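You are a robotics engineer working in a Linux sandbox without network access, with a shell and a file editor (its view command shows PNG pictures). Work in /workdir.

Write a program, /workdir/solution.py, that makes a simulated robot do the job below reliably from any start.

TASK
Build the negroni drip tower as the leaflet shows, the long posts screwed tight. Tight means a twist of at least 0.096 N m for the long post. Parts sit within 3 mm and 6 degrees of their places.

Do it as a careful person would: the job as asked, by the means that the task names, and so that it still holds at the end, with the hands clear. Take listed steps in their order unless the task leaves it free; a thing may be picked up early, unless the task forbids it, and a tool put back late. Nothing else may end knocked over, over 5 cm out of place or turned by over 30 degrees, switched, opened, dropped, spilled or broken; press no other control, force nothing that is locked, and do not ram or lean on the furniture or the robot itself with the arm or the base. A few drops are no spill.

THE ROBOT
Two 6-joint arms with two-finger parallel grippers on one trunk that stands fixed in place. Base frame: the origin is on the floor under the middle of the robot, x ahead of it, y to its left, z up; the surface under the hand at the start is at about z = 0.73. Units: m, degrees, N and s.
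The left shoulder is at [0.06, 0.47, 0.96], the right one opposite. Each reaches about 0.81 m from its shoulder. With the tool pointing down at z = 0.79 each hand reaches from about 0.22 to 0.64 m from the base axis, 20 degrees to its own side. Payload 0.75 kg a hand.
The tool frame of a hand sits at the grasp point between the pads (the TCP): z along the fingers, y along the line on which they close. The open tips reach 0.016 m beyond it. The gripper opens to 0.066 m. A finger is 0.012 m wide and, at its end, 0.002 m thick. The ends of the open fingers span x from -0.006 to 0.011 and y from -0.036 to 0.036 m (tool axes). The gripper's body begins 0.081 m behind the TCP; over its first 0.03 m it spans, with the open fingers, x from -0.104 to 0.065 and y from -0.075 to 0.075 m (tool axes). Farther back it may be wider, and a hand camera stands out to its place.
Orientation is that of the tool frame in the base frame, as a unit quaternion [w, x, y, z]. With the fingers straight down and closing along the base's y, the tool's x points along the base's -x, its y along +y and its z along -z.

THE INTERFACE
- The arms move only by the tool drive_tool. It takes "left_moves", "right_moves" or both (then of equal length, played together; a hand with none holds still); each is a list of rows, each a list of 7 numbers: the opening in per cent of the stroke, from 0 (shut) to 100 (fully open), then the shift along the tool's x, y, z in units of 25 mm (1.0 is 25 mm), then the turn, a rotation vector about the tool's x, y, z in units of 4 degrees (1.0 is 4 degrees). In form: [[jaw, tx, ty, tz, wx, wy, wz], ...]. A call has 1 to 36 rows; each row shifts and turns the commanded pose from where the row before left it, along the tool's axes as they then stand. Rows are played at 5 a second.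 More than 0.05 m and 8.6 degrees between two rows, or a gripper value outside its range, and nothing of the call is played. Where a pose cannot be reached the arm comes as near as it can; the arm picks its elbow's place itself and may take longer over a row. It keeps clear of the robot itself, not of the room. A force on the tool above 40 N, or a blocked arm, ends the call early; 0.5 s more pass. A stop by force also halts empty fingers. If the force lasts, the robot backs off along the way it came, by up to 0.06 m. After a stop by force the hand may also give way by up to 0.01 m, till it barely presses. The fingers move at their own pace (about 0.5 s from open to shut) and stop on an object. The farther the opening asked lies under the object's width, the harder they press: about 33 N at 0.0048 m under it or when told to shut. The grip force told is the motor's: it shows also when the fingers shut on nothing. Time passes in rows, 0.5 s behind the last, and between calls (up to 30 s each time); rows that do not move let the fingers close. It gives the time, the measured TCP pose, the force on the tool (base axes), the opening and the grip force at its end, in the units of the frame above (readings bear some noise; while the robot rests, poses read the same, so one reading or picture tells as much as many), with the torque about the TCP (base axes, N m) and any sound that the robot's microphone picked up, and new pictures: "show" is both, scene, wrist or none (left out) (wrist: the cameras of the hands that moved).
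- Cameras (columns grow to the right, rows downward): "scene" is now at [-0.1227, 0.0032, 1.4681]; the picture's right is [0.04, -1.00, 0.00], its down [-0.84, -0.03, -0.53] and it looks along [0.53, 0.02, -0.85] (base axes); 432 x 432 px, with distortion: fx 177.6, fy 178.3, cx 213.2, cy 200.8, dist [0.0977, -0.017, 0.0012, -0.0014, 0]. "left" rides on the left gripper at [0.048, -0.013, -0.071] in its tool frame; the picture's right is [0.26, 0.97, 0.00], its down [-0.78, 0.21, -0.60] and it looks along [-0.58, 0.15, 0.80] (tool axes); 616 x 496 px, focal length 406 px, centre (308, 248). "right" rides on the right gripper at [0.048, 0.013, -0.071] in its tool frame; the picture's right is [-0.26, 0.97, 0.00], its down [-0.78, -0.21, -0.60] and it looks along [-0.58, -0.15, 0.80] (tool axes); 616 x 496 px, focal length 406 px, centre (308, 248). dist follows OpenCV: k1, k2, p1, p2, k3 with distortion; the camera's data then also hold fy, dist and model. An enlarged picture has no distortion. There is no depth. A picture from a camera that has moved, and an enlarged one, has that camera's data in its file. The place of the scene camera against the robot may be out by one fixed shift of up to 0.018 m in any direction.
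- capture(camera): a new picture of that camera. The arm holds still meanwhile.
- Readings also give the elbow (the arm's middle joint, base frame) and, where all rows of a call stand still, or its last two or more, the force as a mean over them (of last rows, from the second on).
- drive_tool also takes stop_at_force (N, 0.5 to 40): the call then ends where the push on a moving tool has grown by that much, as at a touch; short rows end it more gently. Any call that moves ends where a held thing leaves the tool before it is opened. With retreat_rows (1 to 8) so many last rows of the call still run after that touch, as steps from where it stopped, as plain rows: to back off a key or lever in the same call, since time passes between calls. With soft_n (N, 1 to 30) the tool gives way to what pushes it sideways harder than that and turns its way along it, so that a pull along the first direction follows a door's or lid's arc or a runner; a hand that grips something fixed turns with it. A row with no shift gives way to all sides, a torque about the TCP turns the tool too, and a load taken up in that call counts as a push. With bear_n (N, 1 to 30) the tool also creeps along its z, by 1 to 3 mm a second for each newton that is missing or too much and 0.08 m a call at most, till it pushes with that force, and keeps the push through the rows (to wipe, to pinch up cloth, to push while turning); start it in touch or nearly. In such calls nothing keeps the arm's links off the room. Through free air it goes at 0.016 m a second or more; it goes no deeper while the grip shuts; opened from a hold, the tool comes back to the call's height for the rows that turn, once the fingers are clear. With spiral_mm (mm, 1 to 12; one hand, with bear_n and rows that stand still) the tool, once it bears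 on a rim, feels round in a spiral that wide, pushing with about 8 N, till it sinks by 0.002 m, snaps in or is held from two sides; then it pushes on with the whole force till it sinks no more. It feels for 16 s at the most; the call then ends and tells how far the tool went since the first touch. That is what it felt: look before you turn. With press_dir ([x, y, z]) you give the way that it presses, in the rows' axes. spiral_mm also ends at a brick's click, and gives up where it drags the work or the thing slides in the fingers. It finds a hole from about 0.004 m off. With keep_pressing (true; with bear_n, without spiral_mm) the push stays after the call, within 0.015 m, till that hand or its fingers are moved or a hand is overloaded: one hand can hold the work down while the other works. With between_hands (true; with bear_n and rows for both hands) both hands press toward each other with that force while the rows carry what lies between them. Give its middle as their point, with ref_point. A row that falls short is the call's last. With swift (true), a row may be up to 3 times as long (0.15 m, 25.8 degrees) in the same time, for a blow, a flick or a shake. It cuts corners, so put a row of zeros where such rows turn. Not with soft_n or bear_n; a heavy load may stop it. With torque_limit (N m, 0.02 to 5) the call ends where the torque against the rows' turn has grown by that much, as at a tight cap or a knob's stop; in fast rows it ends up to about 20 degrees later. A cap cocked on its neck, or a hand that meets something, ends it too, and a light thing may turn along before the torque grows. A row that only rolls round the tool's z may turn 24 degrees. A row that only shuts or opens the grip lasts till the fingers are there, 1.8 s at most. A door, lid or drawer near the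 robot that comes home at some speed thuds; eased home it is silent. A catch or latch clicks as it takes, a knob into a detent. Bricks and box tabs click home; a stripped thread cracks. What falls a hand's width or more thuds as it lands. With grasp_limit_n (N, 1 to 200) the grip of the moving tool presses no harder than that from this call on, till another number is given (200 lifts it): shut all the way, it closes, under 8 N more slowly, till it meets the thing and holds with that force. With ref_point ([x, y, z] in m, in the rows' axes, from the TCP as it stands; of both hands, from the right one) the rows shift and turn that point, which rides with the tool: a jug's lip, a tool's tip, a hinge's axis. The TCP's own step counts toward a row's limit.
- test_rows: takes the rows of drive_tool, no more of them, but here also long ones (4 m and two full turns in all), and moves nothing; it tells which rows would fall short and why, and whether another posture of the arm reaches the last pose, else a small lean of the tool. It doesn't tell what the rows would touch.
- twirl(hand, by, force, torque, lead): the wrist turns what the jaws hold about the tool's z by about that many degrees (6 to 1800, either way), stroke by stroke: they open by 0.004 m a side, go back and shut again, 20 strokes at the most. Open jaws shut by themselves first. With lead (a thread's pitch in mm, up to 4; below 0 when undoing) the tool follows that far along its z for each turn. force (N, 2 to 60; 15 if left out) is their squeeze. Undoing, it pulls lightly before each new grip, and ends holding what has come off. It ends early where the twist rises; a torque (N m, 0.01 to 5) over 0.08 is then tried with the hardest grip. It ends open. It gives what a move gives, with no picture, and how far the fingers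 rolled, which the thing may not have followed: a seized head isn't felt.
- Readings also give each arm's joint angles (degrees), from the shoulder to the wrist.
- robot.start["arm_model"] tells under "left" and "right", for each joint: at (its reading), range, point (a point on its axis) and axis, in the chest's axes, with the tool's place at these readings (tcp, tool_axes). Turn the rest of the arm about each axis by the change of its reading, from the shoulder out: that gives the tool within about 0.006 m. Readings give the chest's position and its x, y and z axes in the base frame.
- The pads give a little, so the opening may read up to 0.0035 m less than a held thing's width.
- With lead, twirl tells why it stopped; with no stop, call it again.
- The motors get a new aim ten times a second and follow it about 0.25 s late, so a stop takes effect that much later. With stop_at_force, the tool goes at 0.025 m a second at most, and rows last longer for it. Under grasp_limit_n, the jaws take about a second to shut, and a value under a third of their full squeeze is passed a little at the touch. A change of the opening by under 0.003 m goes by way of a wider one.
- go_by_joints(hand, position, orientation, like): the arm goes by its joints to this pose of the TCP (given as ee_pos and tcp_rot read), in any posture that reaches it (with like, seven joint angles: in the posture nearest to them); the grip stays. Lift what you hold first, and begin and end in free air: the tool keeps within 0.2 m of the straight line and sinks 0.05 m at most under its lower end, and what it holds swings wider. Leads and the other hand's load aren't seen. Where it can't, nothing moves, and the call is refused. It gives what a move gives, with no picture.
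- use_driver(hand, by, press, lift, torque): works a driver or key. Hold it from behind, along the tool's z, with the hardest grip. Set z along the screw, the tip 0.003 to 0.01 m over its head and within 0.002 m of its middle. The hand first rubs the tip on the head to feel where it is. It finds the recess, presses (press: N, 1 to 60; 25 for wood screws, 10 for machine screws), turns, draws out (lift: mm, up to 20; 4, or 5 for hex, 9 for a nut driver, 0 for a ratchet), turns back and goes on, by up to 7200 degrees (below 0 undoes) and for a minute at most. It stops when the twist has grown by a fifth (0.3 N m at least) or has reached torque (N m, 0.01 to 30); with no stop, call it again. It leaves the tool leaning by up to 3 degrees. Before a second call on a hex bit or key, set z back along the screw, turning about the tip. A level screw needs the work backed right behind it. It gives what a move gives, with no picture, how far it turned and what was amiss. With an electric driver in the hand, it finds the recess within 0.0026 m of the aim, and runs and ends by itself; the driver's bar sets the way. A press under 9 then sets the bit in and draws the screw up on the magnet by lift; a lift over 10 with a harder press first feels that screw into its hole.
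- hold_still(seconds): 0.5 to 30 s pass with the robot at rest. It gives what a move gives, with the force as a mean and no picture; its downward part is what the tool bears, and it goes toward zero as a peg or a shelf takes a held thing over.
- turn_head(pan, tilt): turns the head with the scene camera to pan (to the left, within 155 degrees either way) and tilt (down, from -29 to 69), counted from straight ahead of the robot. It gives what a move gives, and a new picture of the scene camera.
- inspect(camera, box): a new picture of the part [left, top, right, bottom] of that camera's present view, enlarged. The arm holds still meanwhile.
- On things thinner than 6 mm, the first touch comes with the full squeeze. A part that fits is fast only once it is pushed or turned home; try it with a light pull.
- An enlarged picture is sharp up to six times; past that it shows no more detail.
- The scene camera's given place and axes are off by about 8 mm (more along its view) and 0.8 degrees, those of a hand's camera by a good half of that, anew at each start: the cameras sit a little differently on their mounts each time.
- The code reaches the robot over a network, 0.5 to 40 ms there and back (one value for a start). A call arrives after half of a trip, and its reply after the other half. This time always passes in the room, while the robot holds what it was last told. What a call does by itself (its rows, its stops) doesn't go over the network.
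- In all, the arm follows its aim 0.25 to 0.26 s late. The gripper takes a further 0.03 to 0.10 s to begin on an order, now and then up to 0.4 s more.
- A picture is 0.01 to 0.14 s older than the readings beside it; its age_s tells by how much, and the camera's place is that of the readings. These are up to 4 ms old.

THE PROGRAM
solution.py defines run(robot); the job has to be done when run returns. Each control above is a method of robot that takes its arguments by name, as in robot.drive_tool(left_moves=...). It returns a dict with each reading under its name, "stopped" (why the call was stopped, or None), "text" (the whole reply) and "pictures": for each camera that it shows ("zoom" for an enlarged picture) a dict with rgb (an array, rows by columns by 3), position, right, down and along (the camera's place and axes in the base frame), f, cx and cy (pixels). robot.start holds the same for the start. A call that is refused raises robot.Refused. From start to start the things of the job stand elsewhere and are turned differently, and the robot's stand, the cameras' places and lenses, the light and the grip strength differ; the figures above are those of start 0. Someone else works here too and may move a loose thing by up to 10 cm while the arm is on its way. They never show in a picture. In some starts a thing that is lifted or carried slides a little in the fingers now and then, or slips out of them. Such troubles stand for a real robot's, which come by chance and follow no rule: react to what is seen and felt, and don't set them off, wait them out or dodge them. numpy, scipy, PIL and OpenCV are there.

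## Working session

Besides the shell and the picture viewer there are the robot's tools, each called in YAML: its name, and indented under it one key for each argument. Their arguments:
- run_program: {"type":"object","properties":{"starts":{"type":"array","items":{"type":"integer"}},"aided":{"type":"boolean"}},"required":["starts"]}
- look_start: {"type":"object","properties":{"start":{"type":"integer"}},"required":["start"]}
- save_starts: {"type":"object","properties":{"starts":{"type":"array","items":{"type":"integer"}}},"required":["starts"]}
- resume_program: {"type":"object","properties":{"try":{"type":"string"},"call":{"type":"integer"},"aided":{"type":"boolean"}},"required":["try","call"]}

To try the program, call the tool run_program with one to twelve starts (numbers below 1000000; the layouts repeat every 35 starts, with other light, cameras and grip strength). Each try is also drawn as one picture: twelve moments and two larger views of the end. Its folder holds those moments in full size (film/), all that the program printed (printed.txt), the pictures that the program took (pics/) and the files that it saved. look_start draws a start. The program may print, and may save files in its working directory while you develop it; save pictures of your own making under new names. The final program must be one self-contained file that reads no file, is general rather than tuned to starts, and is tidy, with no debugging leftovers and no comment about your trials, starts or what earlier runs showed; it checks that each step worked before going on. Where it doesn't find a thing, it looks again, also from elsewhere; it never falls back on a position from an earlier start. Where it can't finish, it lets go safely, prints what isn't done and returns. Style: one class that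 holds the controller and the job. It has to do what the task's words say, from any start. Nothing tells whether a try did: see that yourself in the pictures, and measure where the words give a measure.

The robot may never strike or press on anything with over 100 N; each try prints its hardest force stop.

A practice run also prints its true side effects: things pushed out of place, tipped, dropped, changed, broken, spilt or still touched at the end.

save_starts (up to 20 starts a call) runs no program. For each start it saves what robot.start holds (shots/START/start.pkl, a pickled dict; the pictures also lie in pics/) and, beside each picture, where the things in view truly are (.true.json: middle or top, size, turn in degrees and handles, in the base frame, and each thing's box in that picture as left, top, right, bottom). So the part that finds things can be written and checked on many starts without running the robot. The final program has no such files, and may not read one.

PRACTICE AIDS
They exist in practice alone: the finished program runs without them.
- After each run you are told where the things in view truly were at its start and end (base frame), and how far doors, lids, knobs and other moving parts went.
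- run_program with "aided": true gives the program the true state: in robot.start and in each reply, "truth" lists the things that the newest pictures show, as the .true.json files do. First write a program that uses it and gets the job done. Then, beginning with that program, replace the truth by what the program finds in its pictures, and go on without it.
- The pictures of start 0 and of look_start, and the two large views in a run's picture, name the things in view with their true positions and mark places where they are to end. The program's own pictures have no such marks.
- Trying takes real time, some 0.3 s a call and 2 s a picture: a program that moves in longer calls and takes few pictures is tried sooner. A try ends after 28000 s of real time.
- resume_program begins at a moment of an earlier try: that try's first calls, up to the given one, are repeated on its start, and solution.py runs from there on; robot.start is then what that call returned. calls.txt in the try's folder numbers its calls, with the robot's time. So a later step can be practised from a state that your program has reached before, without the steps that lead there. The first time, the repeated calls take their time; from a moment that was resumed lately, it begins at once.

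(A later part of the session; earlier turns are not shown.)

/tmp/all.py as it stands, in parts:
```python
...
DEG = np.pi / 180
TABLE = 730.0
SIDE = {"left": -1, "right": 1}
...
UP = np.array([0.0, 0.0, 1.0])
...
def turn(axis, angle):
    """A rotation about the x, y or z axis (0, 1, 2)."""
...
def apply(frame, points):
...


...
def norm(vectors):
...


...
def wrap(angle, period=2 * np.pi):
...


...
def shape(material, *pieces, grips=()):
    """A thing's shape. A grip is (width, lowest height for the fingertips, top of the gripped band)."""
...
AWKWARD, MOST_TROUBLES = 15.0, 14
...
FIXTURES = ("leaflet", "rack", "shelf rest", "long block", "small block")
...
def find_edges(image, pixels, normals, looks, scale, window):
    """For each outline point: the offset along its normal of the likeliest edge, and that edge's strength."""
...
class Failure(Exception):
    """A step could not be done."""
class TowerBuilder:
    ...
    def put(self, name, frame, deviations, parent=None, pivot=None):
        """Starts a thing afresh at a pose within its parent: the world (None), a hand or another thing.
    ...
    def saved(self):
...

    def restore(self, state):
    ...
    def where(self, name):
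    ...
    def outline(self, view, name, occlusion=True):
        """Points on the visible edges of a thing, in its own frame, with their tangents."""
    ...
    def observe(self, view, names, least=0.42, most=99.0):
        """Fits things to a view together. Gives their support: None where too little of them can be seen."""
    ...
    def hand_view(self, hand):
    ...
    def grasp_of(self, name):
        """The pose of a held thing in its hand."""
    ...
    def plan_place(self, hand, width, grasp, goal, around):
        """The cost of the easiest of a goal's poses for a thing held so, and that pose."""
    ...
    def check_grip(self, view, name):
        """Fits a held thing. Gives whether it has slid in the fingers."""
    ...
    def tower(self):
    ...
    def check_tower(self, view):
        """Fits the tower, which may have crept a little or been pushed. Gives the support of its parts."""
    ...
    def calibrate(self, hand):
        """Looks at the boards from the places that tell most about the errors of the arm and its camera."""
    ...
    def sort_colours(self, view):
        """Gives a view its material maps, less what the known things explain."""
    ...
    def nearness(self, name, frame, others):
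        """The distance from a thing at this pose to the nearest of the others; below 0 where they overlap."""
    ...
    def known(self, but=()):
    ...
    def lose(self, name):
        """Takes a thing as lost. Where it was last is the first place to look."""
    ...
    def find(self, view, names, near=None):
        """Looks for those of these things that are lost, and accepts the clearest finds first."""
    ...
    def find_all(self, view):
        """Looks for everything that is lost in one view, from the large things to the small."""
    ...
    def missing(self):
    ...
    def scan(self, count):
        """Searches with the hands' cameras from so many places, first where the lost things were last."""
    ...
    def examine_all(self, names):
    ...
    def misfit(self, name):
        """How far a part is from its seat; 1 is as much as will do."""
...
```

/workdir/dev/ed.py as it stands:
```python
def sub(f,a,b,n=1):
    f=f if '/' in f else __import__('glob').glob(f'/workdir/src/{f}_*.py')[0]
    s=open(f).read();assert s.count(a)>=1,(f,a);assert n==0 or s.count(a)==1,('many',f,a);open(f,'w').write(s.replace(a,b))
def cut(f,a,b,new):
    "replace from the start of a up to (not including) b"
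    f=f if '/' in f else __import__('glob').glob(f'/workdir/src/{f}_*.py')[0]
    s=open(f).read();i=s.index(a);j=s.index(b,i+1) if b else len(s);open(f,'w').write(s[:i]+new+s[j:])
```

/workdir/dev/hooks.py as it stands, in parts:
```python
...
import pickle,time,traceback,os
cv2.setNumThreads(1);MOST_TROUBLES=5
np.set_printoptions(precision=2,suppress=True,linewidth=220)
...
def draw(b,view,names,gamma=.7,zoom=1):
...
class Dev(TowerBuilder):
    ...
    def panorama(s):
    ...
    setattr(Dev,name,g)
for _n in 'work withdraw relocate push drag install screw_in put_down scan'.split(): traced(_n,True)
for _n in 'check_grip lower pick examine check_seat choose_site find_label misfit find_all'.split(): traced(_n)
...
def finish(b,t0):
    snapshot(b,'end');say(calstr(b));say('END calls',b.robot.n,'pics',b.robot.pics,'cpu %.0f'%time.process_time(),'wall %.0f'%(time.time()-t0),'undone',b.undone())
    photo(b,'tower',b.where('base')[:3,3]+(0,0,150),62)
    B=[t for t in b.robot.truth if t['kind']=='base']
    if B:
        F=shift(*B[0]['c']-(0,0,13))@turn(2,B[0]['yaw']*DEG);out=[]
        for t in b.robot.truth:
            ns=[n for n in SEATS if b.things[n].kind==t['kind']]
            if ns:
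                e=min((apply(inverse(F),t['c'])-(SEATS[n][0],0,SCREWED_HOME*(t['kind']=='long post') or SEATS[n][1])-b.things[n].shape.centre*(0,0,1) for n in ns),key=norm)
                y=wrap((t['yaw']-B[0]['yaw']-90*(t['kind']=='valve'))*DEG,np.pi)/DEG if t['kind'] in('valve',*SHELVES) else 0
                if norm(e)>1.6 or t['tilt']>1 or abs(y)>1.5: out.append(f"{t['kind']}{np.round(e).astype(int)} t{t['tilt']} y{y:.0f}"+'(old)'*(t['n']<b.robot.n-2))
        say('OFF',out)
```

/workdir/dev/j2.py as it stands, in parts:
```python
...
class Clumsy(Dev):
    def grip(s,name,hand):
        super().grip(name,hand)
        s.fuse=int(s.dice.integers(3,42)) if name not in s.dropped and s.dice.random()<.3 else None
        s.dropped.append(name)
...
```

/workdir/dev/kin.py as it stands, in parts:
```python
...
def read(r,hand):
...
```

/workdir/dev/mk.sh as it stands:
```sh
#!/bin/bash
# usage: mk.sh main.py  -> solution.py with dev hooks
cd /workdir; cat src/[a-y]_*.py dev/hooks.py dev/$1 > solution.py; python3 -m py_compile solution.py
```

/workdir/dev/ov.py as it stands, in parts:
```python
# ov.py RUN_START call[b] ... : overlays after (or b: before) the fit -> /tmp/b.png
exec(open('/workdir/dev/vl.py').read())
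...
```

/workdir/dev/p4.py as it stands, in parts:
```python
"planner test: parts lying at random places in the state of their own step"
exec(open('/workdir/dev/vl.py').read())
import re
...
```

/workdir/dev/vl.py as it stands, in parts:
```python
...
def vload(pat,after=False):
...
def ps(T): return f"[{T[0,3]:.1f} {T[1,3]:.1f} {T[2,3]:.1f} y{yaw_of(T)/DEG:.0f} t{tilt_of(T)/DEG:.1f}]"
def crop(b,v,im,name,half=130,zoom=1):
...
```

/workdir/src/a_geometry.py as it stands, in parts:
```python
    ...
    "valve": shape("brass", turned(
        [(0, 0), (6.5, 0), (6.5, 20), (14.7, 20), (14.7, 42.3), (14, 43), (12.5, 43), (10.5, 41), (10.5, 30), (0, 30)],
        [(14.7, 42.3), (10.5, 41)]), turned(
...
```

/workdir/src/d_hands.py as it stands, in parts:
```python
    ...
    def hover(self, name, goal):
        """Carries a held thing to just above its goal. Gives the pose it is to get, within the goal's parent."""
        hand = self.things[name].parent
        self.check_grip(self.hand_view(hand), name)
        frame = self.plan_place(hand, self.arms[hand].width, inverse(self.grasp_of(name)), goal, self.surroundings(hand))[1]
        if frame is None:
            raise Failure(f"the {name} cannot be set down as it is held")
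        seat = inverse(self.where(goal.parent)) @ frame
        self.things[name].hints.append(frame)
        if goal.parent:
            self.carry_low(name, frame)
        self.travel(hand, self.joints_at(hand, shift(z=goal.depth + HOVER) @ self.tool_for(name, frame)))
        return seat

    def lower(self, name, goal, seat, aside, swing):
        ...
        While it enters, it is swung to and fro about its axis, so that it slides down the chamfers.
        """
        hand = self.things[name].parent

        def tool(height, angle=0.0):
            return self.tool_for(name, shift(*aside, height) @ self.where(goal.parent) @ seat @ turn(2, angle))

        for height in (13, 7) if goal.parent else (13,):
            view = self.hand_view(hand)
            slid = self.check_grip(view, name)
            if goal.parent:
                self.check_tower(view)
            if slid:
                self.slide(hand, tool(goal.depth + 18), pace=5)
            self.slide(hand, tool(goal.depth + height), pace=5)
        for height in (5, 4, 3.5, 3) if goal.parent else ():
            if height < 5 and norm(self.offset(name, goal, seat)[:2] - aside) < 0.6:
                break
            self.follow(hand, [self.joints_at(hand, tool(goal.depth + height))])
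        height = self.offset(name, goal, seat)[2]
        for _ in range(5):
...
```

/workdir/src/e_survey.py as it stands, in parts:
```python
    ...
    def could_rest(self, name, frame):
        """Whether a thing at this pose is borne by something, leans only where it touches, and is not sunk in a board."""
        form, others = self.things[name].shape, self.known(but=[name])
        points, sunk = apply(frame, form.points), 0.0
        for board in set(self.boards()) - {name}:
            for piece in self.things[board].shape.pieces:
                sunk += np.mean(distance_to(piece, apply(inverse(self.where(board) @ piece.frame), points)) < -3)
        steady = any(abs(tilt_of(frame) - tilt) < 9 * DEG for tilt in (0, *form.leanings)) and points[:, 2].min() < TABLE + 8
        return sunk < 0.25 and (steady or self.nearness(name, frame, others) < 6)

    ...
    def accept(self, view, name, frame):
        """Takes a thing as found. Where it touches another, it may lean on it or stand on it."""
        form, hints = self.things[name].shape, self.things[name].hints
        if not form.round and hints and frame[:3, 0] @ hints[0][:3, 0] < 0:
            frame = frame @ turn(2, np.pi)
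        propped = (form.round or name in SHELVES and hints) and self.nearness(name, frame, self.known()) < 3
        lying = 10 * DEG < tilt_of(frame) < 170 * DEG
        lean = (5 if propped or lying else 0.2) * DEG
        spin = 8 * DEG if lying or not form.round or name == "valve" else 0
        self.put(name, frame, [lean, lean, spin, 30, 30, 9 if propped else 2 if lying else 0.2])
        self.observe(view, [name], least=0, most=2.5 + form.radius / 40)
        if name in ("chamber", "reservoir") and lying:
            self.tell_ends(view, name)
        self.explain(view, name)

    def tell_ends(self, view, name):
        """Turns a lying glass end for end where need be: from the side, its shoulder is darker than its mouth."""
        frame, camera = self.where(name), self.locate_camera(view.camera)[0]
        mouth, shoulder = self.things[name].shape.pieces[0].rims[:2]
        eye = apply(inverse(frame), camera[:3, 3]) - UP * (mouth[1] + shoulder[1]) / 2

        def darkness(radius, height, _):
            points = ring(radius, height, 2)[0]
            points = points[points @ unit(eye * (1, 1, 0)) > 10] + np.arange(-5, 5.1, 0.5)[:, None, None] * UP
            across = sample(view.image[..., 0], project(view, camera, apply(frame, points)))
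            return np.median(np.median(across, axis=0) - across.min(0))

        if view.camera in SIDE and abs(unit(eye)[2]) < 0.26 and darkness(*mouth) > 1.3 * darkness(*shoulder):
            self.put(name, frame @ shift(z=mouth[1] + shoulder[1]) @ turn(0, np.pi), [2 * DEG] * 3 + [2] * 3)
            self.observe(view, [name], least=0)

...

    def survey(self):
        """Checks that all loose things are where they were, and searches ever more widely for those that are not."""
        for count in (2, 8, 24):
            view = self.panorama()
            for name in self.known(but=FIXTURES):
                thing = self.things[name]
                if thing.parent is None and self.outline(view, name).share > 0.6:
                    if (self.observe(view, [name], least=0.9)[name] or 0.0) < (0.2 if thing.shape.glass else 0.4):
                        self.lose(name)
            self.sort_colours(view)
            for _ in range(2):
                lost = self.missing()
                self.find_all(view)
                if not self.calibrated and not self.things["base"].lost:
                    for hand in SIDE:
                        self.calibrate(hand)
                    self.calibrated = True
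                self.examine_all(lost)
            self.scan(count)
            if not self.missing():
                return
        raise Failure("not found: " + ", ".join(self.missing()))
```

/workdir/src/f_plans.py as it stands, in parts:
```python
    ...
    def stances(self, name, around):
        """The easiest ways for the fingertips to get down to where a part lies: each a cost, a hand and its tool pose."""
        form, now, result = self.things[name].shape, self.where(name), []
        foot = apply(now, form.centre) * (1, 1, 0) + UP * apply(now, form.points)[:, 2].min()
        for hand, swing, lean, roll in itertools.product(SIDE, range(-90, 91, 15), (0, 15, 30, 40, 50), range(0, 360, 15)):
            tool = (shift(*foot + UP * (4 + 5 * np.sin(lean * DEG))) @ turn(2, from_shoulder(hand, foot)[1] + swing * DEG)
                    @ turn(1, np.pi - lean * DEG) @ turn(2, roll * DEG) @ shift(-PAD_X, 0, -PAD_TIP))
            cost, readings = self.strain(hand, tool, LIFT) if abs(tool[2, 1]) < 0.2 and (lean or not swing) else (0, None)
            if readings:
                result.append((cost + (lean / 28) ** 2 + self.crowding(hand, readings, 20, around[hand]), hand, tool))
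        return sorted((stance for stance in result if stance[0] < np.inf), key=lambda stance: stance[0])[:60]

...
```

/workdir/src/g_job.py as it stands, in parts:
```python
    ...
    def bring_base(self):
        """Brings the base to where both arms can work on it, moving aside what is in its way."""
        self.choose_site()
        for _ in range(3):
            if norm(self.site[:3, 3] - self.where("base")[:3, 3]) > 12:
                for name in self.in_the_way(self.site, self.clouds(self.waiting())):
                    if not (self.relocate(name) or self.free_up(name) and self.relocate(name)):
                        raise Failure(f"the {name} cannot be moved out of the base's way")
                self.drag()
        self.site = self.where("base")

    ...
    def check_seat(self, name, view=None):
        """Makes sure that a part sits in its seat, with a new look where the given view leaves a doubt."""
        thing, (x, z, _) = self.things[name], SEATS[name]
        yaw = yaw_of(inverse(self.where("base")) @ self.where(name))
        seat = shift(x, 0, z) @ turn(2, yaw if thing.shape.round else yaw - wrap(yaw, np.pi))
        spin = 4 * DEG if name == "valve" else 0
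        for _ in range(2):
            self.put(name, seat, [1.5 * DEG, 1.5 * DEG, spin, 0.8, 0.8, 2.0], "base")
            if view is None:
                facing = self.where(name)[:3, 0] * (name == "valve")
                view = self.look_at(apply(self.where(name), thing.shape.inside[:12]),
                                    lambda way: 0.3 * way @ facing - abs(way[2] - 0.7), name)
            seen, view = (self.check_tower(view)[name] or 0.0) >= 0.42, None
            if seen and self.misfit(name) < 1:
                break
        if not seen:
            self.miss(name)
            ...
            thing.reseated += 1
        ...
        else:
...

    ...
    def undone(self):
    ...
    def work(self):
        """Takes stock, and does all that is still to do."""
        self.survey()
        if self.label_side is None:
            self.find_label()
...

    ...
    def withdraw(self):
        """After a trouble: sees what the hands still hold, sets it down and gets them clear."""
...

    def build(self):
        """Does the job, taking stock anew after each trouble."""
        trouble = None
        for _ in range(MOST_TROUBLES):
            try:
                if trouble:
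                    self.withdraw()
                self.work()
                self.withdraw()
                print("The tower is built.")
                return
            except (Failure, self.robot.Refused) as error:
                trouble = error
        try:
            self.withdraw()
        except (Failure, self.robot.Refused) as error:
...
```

View /workdir/runs/036_start2/film.png

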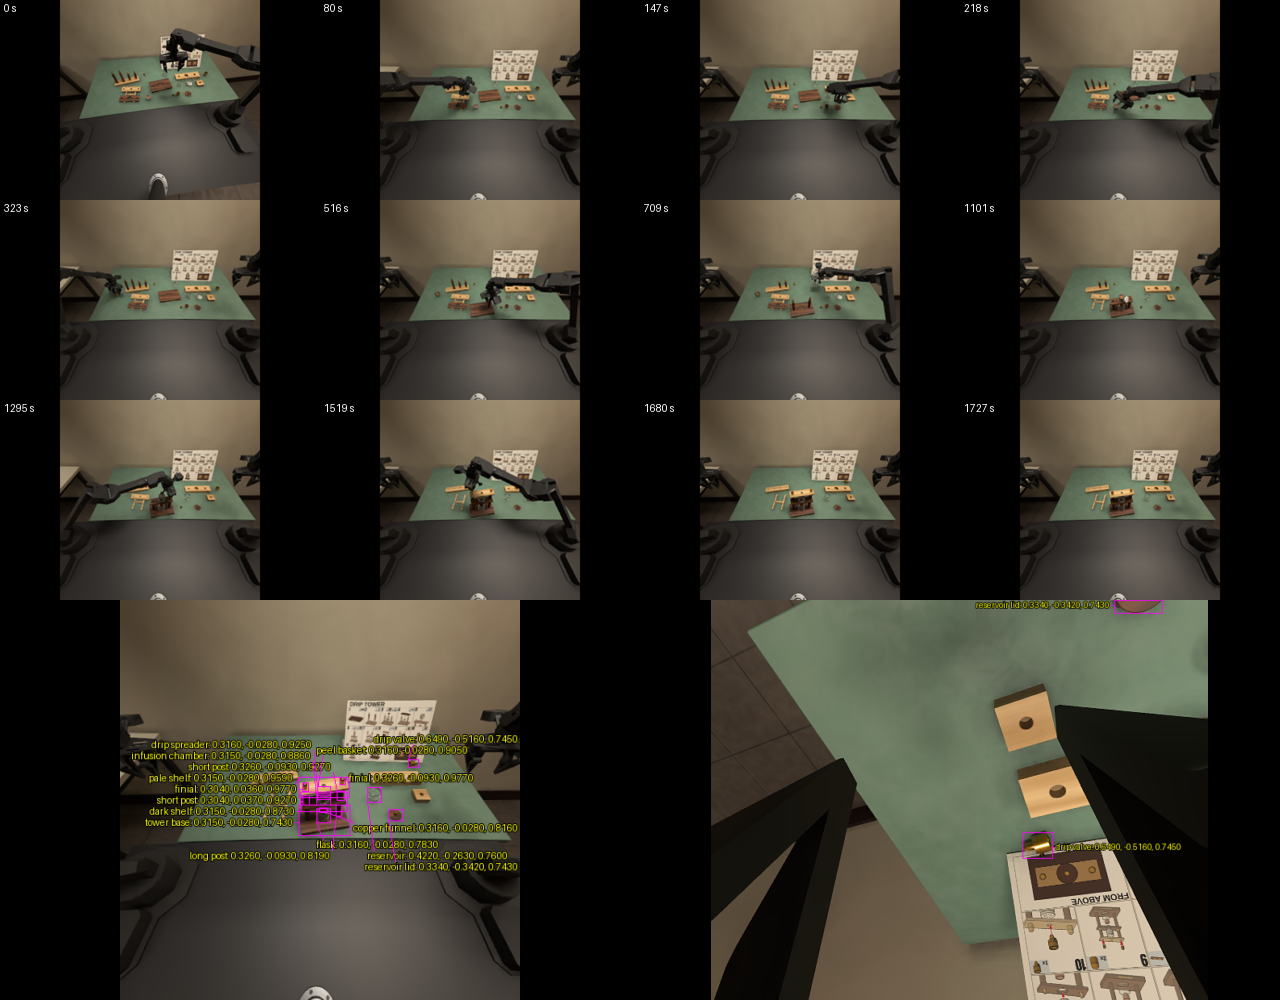

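```bash
cd /workdir && export OMP_NUM_THREADS=1 && python3 - <<'E'
exec(open('dev/ed.py').read())
sub('e','''        return sunk < 0.25 and (steady or self.nearness(name, frame, others) < 6)''','''        return sunk < 0.25 and points[:, 2].min() > TABLE - 6 and (steady or self.nearness(name, frame, others) < 6)''')
sub('f','''        foot = apply(now, form.centre) * (1, 1, 0) + UP * apply(now, form.points)[:, 2].min()
        for hand, swing''','''        foot = apply(now, form.centre) * (1, 1, 0) + UP * max(apply(now, form.points)[:, 2].min(), TABLE)
        for hand, swing''')
E
cat > /tmp/t1.py <<'E'
exec(open('/workdir/dev/vl.py').read())
ims=[];n='valve'
for c in (714,716,718,720):
    b,v=vload(f'036_start2/vw/{c:04d}.pkl');before=b.where(n);b.things[n].lost=True;t=time.time();b.sort_colours(v);b.find(v,[n],near=before)
    print(c,ps(before),np.round(before[:3,0],2),'->',b.things[n].lost,ps(b.where(n)),np.round(b.where(n)[:3,0],2),time.time()-t)
    ims.append(np.vstack([crop(b,v,draw(b,v,x,zoom=3),n,150,3) for x in ([],[n])]))
cv2.imwrite('/tmp/b.png',np.hstack(ims)[...,::-1])
E
python3 /tmp/t1.py
```

```text
714 [633.8 -492.9 730.0 y-42 t0.0] [ 0.74 -0.67 -0.  ] -> False [655.1 -533.1 744.2 y151 t91.4] [-0.04  0.02  1.  ] 7.026421546936035
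716 [655.0 -533.8 745.1 y121 t93.7] [-0.04  0.06  1.  ] -> False [646.0 -535.0 756.5 y1 t94.8] [ 0.87  0.02 -0.49] 1.1650424003601074
718 [654.9 -533.7 745.4 y-21 t94.0] [ 0.15 -0.06 -0.99] -> False [654.9 -533.0 744.9 y-141 t89.4] [-0.02 -0.01  1.  ] 4.590606451034546
720 [654.9 -532.6 743.6 y-149 t89.0] [-0.04 -0.02  1.  ] -> False [655.5 -532.8 744.4 y32 t93.9] [0.13 0.08 0.99] 3.958235263824463
```

View /tmp/b.png

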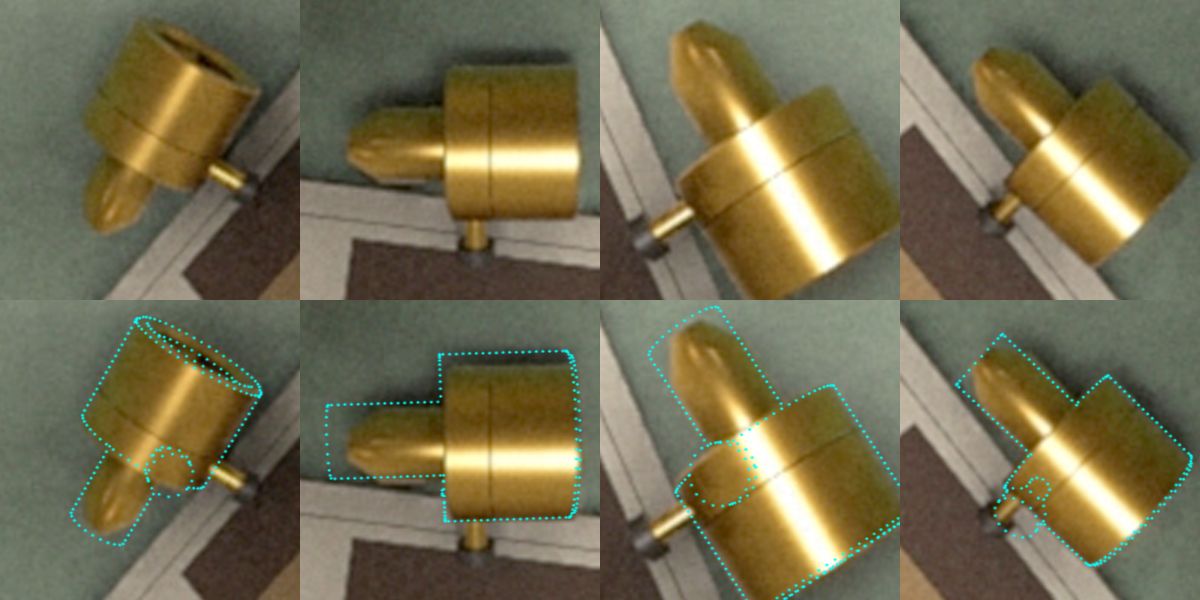

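```bash
cd /workdir && export OMP_NUM_THREADS=1 && python3 - <<'E'
exec(open('dev/ed.py').read())
sub('a','[(0, 0), (6.5, 0), (6.5, 20), (14.7, 20)','[(0, 0), (3, 0), (6.5, 6), (6.5, 20), (14.7, 20)')
sub('e','''    def tell_ends(self, view, name):''','''    def find_knob(self, view):
        """How far the valve has to be turned about its axis for its knob to meet the most edges, and that score."""
        state, valve, scores = self.saved(), self.things["valve"], {}
        frame, self.mean[valve.index] = self.grasp_of("valve"), 0
        for spin in np.arange(-180, 180, 3) * DEG:
            valve.frame = frame @ turn(2, spin)
            outline, scores[spin] = self.outline(view, "valve"), 0.0
            knob = outline.points[:, 0] > 15.5
            if knob.any() and apply(self.where("valve"), (22, 0, 24))[2] > TABLE:
                trace = self.trace(view, outline)
                offsets, strength = find_edges(view.image, trace.pixels[knob], trace.normals[knob], outline.looks[knob],
                                               outline.scale, 2 + int(outline.scale / 2))
                scores[spin] = np.sum(np.minimum(strength / 0.1, 1) / (1 + (offsets / outline.scale * 1.5) ** 2) - 0.45)
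        self.restore(state)
        return max(scores.items(), key=lambda entry: entry[1])

    def tell_ends(self, view, name):''')
E
cat > /tmp/t1.py <<'E'
exec(open('/workdir/dev/vl.py').read())
import re
n='valve';ims=[]
for run in ['036_start2','033_start9','033_start7','033_start8','034_start9','035_start10','030_start0','030_start5','030_start6']:
    L=open(f'/workdir/runs/{run}/log.txt').read()
    cs=sorted({int(m[1]) for m in re.finditer(r'see (\d+) (left|right).* valve:0\.[6-9]',L)})
    out=[]
    for c in cs:
        try: b,v=vload(f'{run}/vw/{c:04d}.pkl',after=True)
        except Exception as e: continue
        if b.things[n].lost: continue
        o=b.outline(v,n)
        if o.scale<1.3 or o.share<.4: continue
        t=time.time();s,sc=b.find_knob(v);out.append(f"{c}{(b.things[n].parent or 't')[0]}:{s/DEG:.0f}/{sc:.0f}")
    print(run,*out,flush=True)
print(time.time()-t)
E
python3 /tmp/t1.py
```

```text
036_start2 691t:0/7 696r:0/10 716t:-90/4 720t:-87/4
033_start9 58t:0/3 60t:-111/5 62t:-3/0 64t:0/11 148r:0/22 443t:3/4
033_start7 68t:0/5 72t:0/4 94t:0/14 100l:0/17 102l:0/15 105t:0/16 108t:0/6 551t:0/5 556l:0/14 559l:0/16 561l:0/18 566l:0/16 568b:0/13 571b:0/6
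033_start8 61t:0/11 63t:0/13 664t:-3/15 669r:0/8 672r:0/10 674r:0/9 681r:-6/10 683b:6/8 686b:0/14 698b:-54/2 700b:-54/2
034_start9 670t:0/10 677r:0/8 680r:0/7 682r:0/9 686r:0/10 688b:3/5 691b:3/7
035_start10 688t:0/13 694r:0/12 698r:0/13 700r:0/16 704r:0/13 706b:0/11 709b:0/9
030_start0 39t:9/2 56t:0/1 647t:0/10 655r:0/4 658r:9/7 660r:0/8 666r:18/7 668b:21/6 671b:0/6
030_start5 38t:-27/5 42t:-27/1 56t:-3/5 58t:3/0 773t:0/16 778r:0/12 781r:0/12 783r:-12/11 788r:0/12 790b:0/12 793b:0/3
030_start6 43t:-120/0 52t:0/10 54t:18/-2 772t:0/13 780r:0/9 783r:0/7 785r:3/10 792r:0/11 794r:0/13 796r:0/9 798r:0/11 805r:0/12 807b:6/11 810b:6/4 828b:-129/1 840b:87/1
1.479468822479248
```

```bash
cd /workdir && export OMP_NUM_THREADS=1 && python3 - <<'E'
exec(open('dev/ed.py').read())
cut('e','    def find_knob(self, view):','    def tell_ends(','''    def find_knob(self, view, gain):
        """Turns the valve about its axis to where its knob meets the most edges, if they are more by this gain."""
        state, valve, scores = self.saved(), self.things["valve"], np.zeros(120)
        frame, spins = self.grasp_of("valve"), wrap(np.arange(120) * 3 * DEG)
        self.mean[valve.index] = 0
        for k, spin in enumerate(spins):
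            valve.frame = frame @ turn(2, spin)
            outline = self.outline(view, "valve")
            knob = outline.points[:, 0] > 15.5
            if apply(self.where("valve"), (22, 0, 24))[2] < TABLE:
                scores[k] = -9
            elif knob.any():
                trace = self.trace(view, outline)
                offsets, strength = find_edges(view.image, trace.pixels[knob], trace.normals[knob], outline.looks[knob],
                                               outline.scale, 2 + int(outline.scale / 2))
                scores[k] = np.sum(np.minimum(strength / 0.1, 1) / (1 + (offsets / outline.scale * 1.5) ** 2) - 0.45)
        self.restore(state)
        self.dbg = spins[scores.argmax()], scores.max(), scores[np.abs(spins) < 8 * DEG].max()
        if scores.max() > max(scores[np.abs(spins) < 8 * DEG].max(), 0) + gain:
            self.put("valve", frame @ turn(2, spins[scores.argmax()]), [2 * DEG] * 3 + [1.5] * 3, valve.parent)
            self.observe(view, ["valve"], least=0)

''')
s=open('/tmp/t1.py').read()
s=s.replace('''s,sc=b.find_knob(v);out.append(f"{c}{(b.things[n].parent or 't')[0]}:{s/DEG:.0f}/{sc:.0f}")''','''b.find_knob(v,99);s,sc,s0=b.dbg
        if abs(s)>8*DEG: out.append(f"{c}{(b.things[n].parent or 't')[0]}:{s/DEG:.0f}/{sc:.1f}/{s0:.1f}");ims.append(crop(b,v,draw(b,v,[n],zoom=2),n,110,2))''')
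s+="\nims+=[ims[0]*0]*(-len(ims)%6);cv2.imwrite('/tmp/b.png',np.vstack([np.hstack(ims[k:k+6]) for k in range(0,len(ims),6)])[...,::-1])"
open('/tmp/t1.py','w').write(s)
E
python3 /tmp/t1.py
```

```text
036_start2 716t:-90/3.7/-9.0 720t:-87/4.3/-9.0
033_start9 60t:-111/5.2/-9.0
033_start7
033_start8 698b:-54/1.7/1.4 700b:-54/2.1/0.0
034_start9
035_start10
030_start0 39t:9/1.5/-1.0 658r:9/7.1/7.0 666r:18/7.3/6.1 668b:21/5.8/3.0
030_start5 38t:-27/4.7/-8.9 42t:-27/0.5/-4.2 783r:-12/10.5/10.2
030_start6 54t:18/-1.5/-1.6 828b:-129/1.0/0.0 840b:87/1.1/0.0
1.5072369575500488
```

View /tmp/b.png

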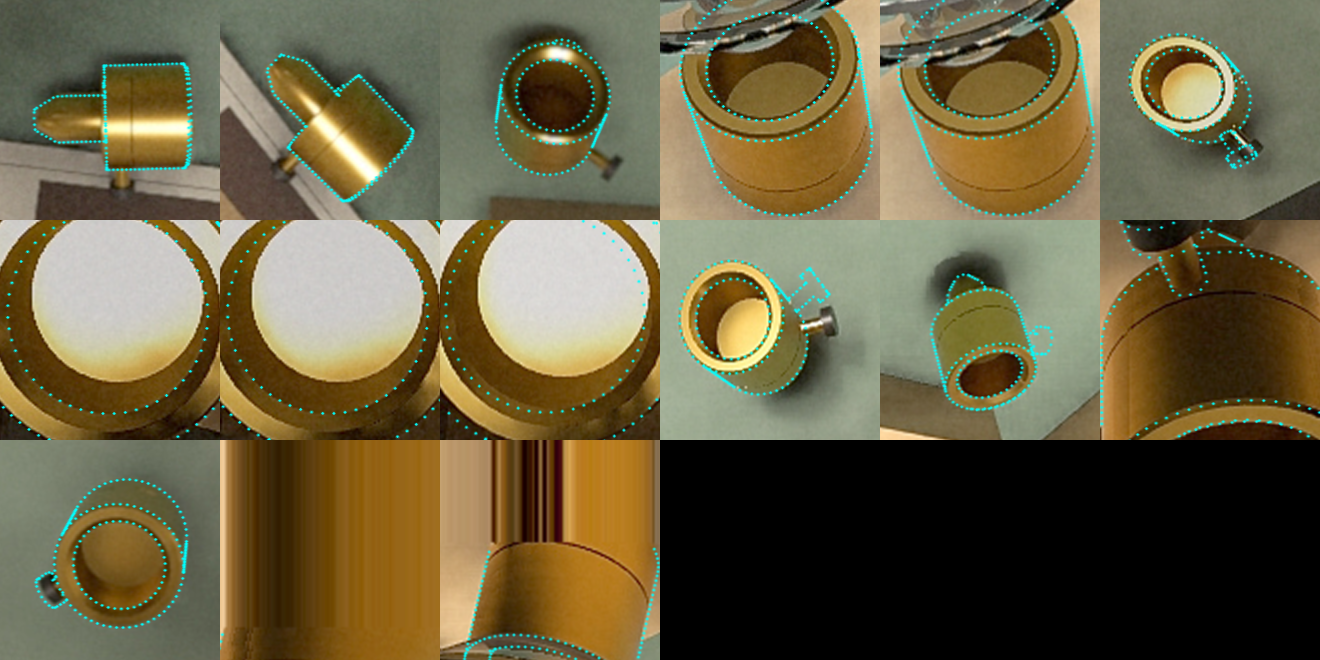

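```bash
cd /workdir && export OMP_NUM_THREADS=1 && python3 - <<'E'
exec(open('dev/ed.py').read())
sub('e','''        self.dbg = spins[scores.argmax()], scores.max(), scores[np.abs(spins) < 8 * DEG].max()
        if scores.max() > max(scores[np.abs(spins) < 8 * DEG].max(), 0) + gain:''','''        if scores.max() > max(scores[np.abs(spins) < 8 * DEG].max(), -2) + gain:''')
sub('e','''            self.tell_ends(view, name)
''','''            self.tell_ends(view, name)
        if name == "valve" and view.camera in SIDE:
            self.find_knob(view, gain=4)
''')
sub('d','''        self.check_grip(self.hand_view(hand), name)
        frame = self.plan_place(''','''        view = self.hand_view(hand)
        self.check_grip(view, name)
        if name == "valve":
            self.find_knob(view, gain=7)
        frame = self.plan_place(''')
sub('g','''            seen, view = (self.check_tower(view)[name] or 0.0) >= 0.42, None
            if seen and self.misfit(name) < 1:
                break
''','''            seen = (self.check_tower(view)[name] or 0.0) >= 0.42
            if name == "valve":
                self.find_knob(view, gain=7)
            if seen and self.misfit(name) < 1:
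                break
            view = None
''')
sub('g','''        for _ in range(3):
            if norm(self.site[:3, 3] - self.where("base")[:3, 3]) > 12:''','''        for near_enough in (12, 15, 20):
            if norm(self.site[:3, 3] - self.where("base")[:3, 3]) > near_enough:''')
E
for d in runs/030* runs/033*; do echo $d $(stat -c %y $d/log.txt | cut -c12-19) $(ls -tr $d/st/* | head -1 | xargs stat -c %y | cut -c12-19) $(grep END $d/log.txt | cut -c1-50); done
cat > /tmp/t1.py <<'E'
exec(open('/workdir/dev/vl.py').read())
for f in sorted(glob.glob('/workdir/runs/03[03-6]*/vw/*pano.pkl')):
    b,v=vload(f[len('/workdir/runs/'):])
    T=b.tower()
    if len(T)<3: continue
    s=b.observe(v,T,least=0)
    print(f[14:-9],' '.join(f"{n.replace(' ','')[:7]}:{s[n]:.2f}/{b.outline(v,n).share:.1f}" for n in T if s[n] is not None))
E
python3 /tmp/t1.py | awk 'NR%2==1' | cut -c1-260
```

```text
runs/030_start0 22:45:23 22:21:22 END calls 730 pics 183 cpu 110 wall 1440 undone []
runs/030_start1 22:35:31 22:21:46 END calls 443 pics 127 cpu 127 wall 824 undone ['f
runs/030_start2 22:44:19 22:21:21 END calls 701 pics 204 cpu 137 wall 1376 undone ['
runs/030_start4 22:33:51 22:21:19 END calls 381 pics 108 cpu 112 wall 752 undone ['f
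runs/030_start5 22:46:26 22:21:46 END calls 846 pics 210 cpu 145 wall 1479 undone []
runs/030_start6 22:47:55 22:21:18 END calls 868 pics 214 cpu 141 wall 1596 undone []
runs/033_start10 00:18:05 23:56:10 END calls 725 pics 235 cpu 333 wall 1314 undone ['
runs/033_start7 00:13:13 23:56:12 END calls 628 pics 180 cpu 138 wall 1020 undone []
runs/033_start8 00:17:45 23:56:11 END calls 739 pics 220 cpu 266 wall 1293 undone []
runs/033_start9 00:16:58 23:56:11 END calls 644 pics 197 cpu 368 wall 1246 undone ['
030_start1/vw/0397 base:0.97/0.8 longpos:0.96/1.0 longpos:0.96/1.0
030_start1/vw/0435 base:0.95/0.8 longpos:0.95/1.0 longpos:0.95/1.0
030_start2/vw/0567 base:0.95/0.7 longpos:0.95/0.6 longpos:0.88/0.6 flask:0.49/0.8 funnel:0.79/0.6 darkshe:0.95/0.8 chamber:0.29/0.5 basket:0.74/1.0
030_start4/vw/0335 base:0.76/0.7 longpos:0.13/1.0 longpos:0.72/1.0
030_start4/vw/0373 base:0.61/0.7 longpos:0.12/1.0 longpos:0.16/1.0
030_start6/vw/0385 base:0.12/0.9 longpos:0.17/1.0 longpos:0.20/1.0
033_start10/vw/0481 base:0.93/0.7 longpos:0.90/0.6 longpos:0.81/0.6 flask:0.57/0.8 funnel:0.89/0.7 darkshe:0.96/0.8 chamber:0.34/0.6 basket:0.78/1.0
033_start10/vw/0667 base:0.93/0.7 longpos:0.97/0.5 longpos:0.89/0.5 flask:0.59/0.8 funnel:0.86/0.7 darkshe:0.97/0.7 chamber:0.25/0.6 basket:0.77/0.5 spreade:0.78/0.6 shortpo:0.77/0.6 shortpo:0.75/0.6 paleshe:0.95/1.0
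033_start8/vw/0364 base:0.92/0.9 longpos:0.93/1.0 longpos:0.95/1.0 flask:0.51/1.0
033_start9/vw/0614 base:0.95/0.7 longpos:0.95/0.5 longpos:0.94/0.5 flask:0.59/0.8 funnel:0.83/0.7 darkshe:0.97/0.7 chamber:0.29/0.6 basket:0.66/0.5 spreade:0.74/0.6 shortpo:0.84/0.4 shortpo:0.81/0.6 paleshe:0.84/0.9 finial1:0.98/1.0
033_start9/vw/0643 base:0.94/0.7 longpos:0.93/0.5 longpos:0.82/0.5 flask:0.59/0.8 funnel:0.88/0.7 darkshe:0.98/0.7 chamber:0.26/0.6 basket:0.64/0.5 spreade:0.72/0.6 shortpo:0.90/0.4 shortpo:0.78/0.6 paleshe:0.84/0.9 finial1:0.86/1.0
034_start9/vw/0638 base:0.94/0.7 longpos:0.90/0.5 longpos:0.88/0.5 flask:0.58/0.8 funnel:0.83/0.7 darkshe:0.98/0.7 chamber:0.27/0.6 basket:0.64/0.5 spreade:0.72/0.6 shortpo:0.81/0.4 shortpo:0.78/0.6 paleshe:0.83/0.9 finial1:0.93/1.0
036_start2/vw/0501 base:0.95/0.7 longpos:0.92/0.6 longpos:0.85/0.6 flask:0.53/0.8 funnel:0.78/0.6 darkshe:0.92/0.8 chamber:0.26/0.5 basket:0.69/1.0
036_start2/vw/0735 base:0.95/0.7 longpos:1.00/0.4 longpos:0.88/0.5 flask:0.49/0.8 funnel:0.78/0.6 darkshe:0.97/0.7 chamber:0.26/0.5 basket:0.71/0.5 spreade:0.82/0.5 shortpo:0.88/0.4 shortpo:0.76/0.4 paleshe:0.96/0.9 finial1:0.95/1.0 finial2:0.82/1.0
036_start2/vw/0759 base:0.94/0.7 longpos:0.97/0.4 longpos:0.89/0.5 flask:0.49/0.8 funnel:0.74/0.6 darkshe:0.97/0.7 chamber:0.28/0.5 basket:0.69/0.5 spreade:0.85/0.5 shortpo:0.89/0.4 shortpo:0.81/0.4 paleshe:0.96/0.9 finial1:0.93/1.0 finial2:0.82/1.0
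```

```bash
cd /workdir && export OMP_NUM_THREADS=1 && python3 - <<'E'
exec(open('dev/ed.py').read())
cut('e','    def survey(self):',None,'''    def absent(self, view, name):
        """Whether a thing does not show in the panorama where it should."""
        least = 0.2 if self.things[name].shape.glass else 0.4
        return self.outline(view, name).share > 0.6 and (self.observe(view, [name], least=0.9)[name] or 0.0) < least

    def survey(self):
        """Checks that all things are where they were, and searches ever more widely for those that are not."""
        for count in (2, 8, 24):
            view = self.panorama()
            for name in self.known(but=FIXTURES):
                if self.things[name].parent is None and self.absent(view, name):
                    self.lose(name)
            self.sort_colours(view)
            for _ in range(2):
                lost = self.missing()
                self.find_all(view)
                if not self.calibrated and not self.things["base"].lost:
                    for hand in SIDE:
                        self.calibrate(hand)
                    self.calibrated = True
                self.examine_all(lost)
            self.scan(count)
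            if not self.missing():
                for name in self.tower():
                    if self.things[name].kind not in ("base", "long post", "chamber") and self.absent(view, name):
                        self.check_seat(name)
                return
        raise Failure("not found: " + ", ".join(self.missing()))
''')
sub('g','''        """Takes stock, and does all that is still to do."""
        self.survey()
''','''        """Does all that is still to do."""
''')
cut('g','    def build(self):','        try:\n            self.withdraw()\n        except','''    def build(self):
        """Does the job, taking stock anew after each trouble and at the end."""
        trouble = None
        for _ in range(MOST_TROUBLES):
            try:
                self.withdraw()
                self.survey()
                if not self.undone():
                    self.withdraw()
                    print("The tower is built.")
                    return
                self.work()
            except (Failure, self.robot.Refused) as error:
                trouble = error
''')
sub('dev/hooks.py',"'work withdraw relocate","'survey work withdraw relocate")
sub('dev/hooks.py',"'undone',b.undone())","'undone',b.undone(),'MB',__import__('resource').getrusage(0).ru_maxrss//1024)")
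sub('dev/hooks.py',"MOST_TROUBLES=5","MOST_TROUBLES=7")
E
sed -n '/def withdraw/,/def build/p' src/g_job.py; python3 dev/lint.py; cat dev/fake.py | head -50
```

```text
    def withdraw(self):
        """After a trouble: sees what the hands still hold, sets it down and gets them clear."""
        self.take(self.robot.hold_still(seconds=0.5))
        for hand, arm in self.arms.items():
            if arm.held and arm.gap < arm.width - 6:
                self.lose(arm.held)
                arm.held = None
            if np.abs(arm.q - PARKED).max() > 4 * DEG:
                self.renew_command(hand)
                if not arm.held:
                    self.set_jaw(hand, arm.gap + (12 if arm.gap < arm.jaw + 3 else 16))
                tool = self.where(hand)
                away = shift(z=LIFT) @ tool if arm.held else tool @ shift(z=-BACK)
                if self.gaps(hand, arm.q, arm.gap, self.surroundings(hand), self.load(hand)).min() < 10:
                    self.slide(hand, away, pace=7, free=False)
            if arm.held:
                self.put_down(arm.held)
            self.park(hand)

    def build(self):
undefined set()
no attr set() unused methods set()
unused top set() lines 2259 long 3
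# kinematic stand-in for dry runs: python3 fake.py START
import sys,pickle,os,numpy as np
os.makedirs('/tmp/dry',exist_ok=True);os.chdir('/tmp/dry')
exec(open('/workdir/solution.py').read())
class R:
    class Refused(Exception): pass
    def __init__(s,k):
        s.start=pickle.load(open(f'/workdir/shots/{k}/start.pkl','rb'));s.T={};s.g={h:66 for h in SIDE};s.width=20
        for h in SIDE: s.T[h]=pose(Rotation.from_quat(np.roll(s.start[h+'_tcp_rot'],-1)).as_matrix(),1000*np.array(s.start[h+'_ee_pos']))
    def rep(s,pic=None):
        r=dict(stopped=None,text='',time_s=0)
        for h in SIDE:
            q=joints_for(h,s.T[h]);T=links(h,q+joint_lag(q).mean(0))[-1]
            r.update({h+'_ee_pos':T[:3,3]/1e3,h+'_tcp_rot':np.roll(Rotation.from_matrix(T[:3,:3]).as_quat(),1),h+'_finger_gap':s.g[h]/1e3,h+'_finger_force':0,h+'_force':[0,0,0],h+'_torque':[0,0,.2]})
            if pic==h: C=T@CAMERA_ON_HAND[h];r['pictures']={h:dict(rgb=np.zeros((496,616,3),np.uint8),right=C[:3,0],down=C[:3,1],along=C[:3,2],position=C[:3,3]/1e3,f=405.5,cx=308,cy=248)}
        return r
    def go_by_joints(s,hand,position,orientation,like): s.T[hand]=pose(Rotation.from_quat(np.roll(orientation,-1)).as_matrix(),1000*np.array(position));return s.rep()
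    def drive_tool(s,show=None,**k):
        for h in SIDE:
            if h+'_moves' in k:
                for r in k[h+'_moves']:
                    r=np.array(r);assert norm(r[1:4])<2 and norm(r[4:])<2.15;s.T[h]=s.T[h]@nudge(np.r_[r[4:]*4*DEG,r[1:4]*25])
                    if r[0]>0: s.g[h]=r[0]*.66;s.width=min(s.g[h]-15,54) if r[0]<100 else 54
                    else: s.g[h]=s.width
                return s.rep(h if show else None)
Dev.observe=lambda s,v,names,*a,**k:dict.fromkeys(names,.9)
run(R(int(sys.argv[1])))
```

```bash
cd /workdir && sed -i 's/random()<.3/random()<.25/' dev/j2.py && dev/mk.sh j2.py; free -m
```

```text
               total        used        free      shared  buff/cache   available
Mem:            3984         350        3427          13         450        3634
Swap:              0           0           0
```

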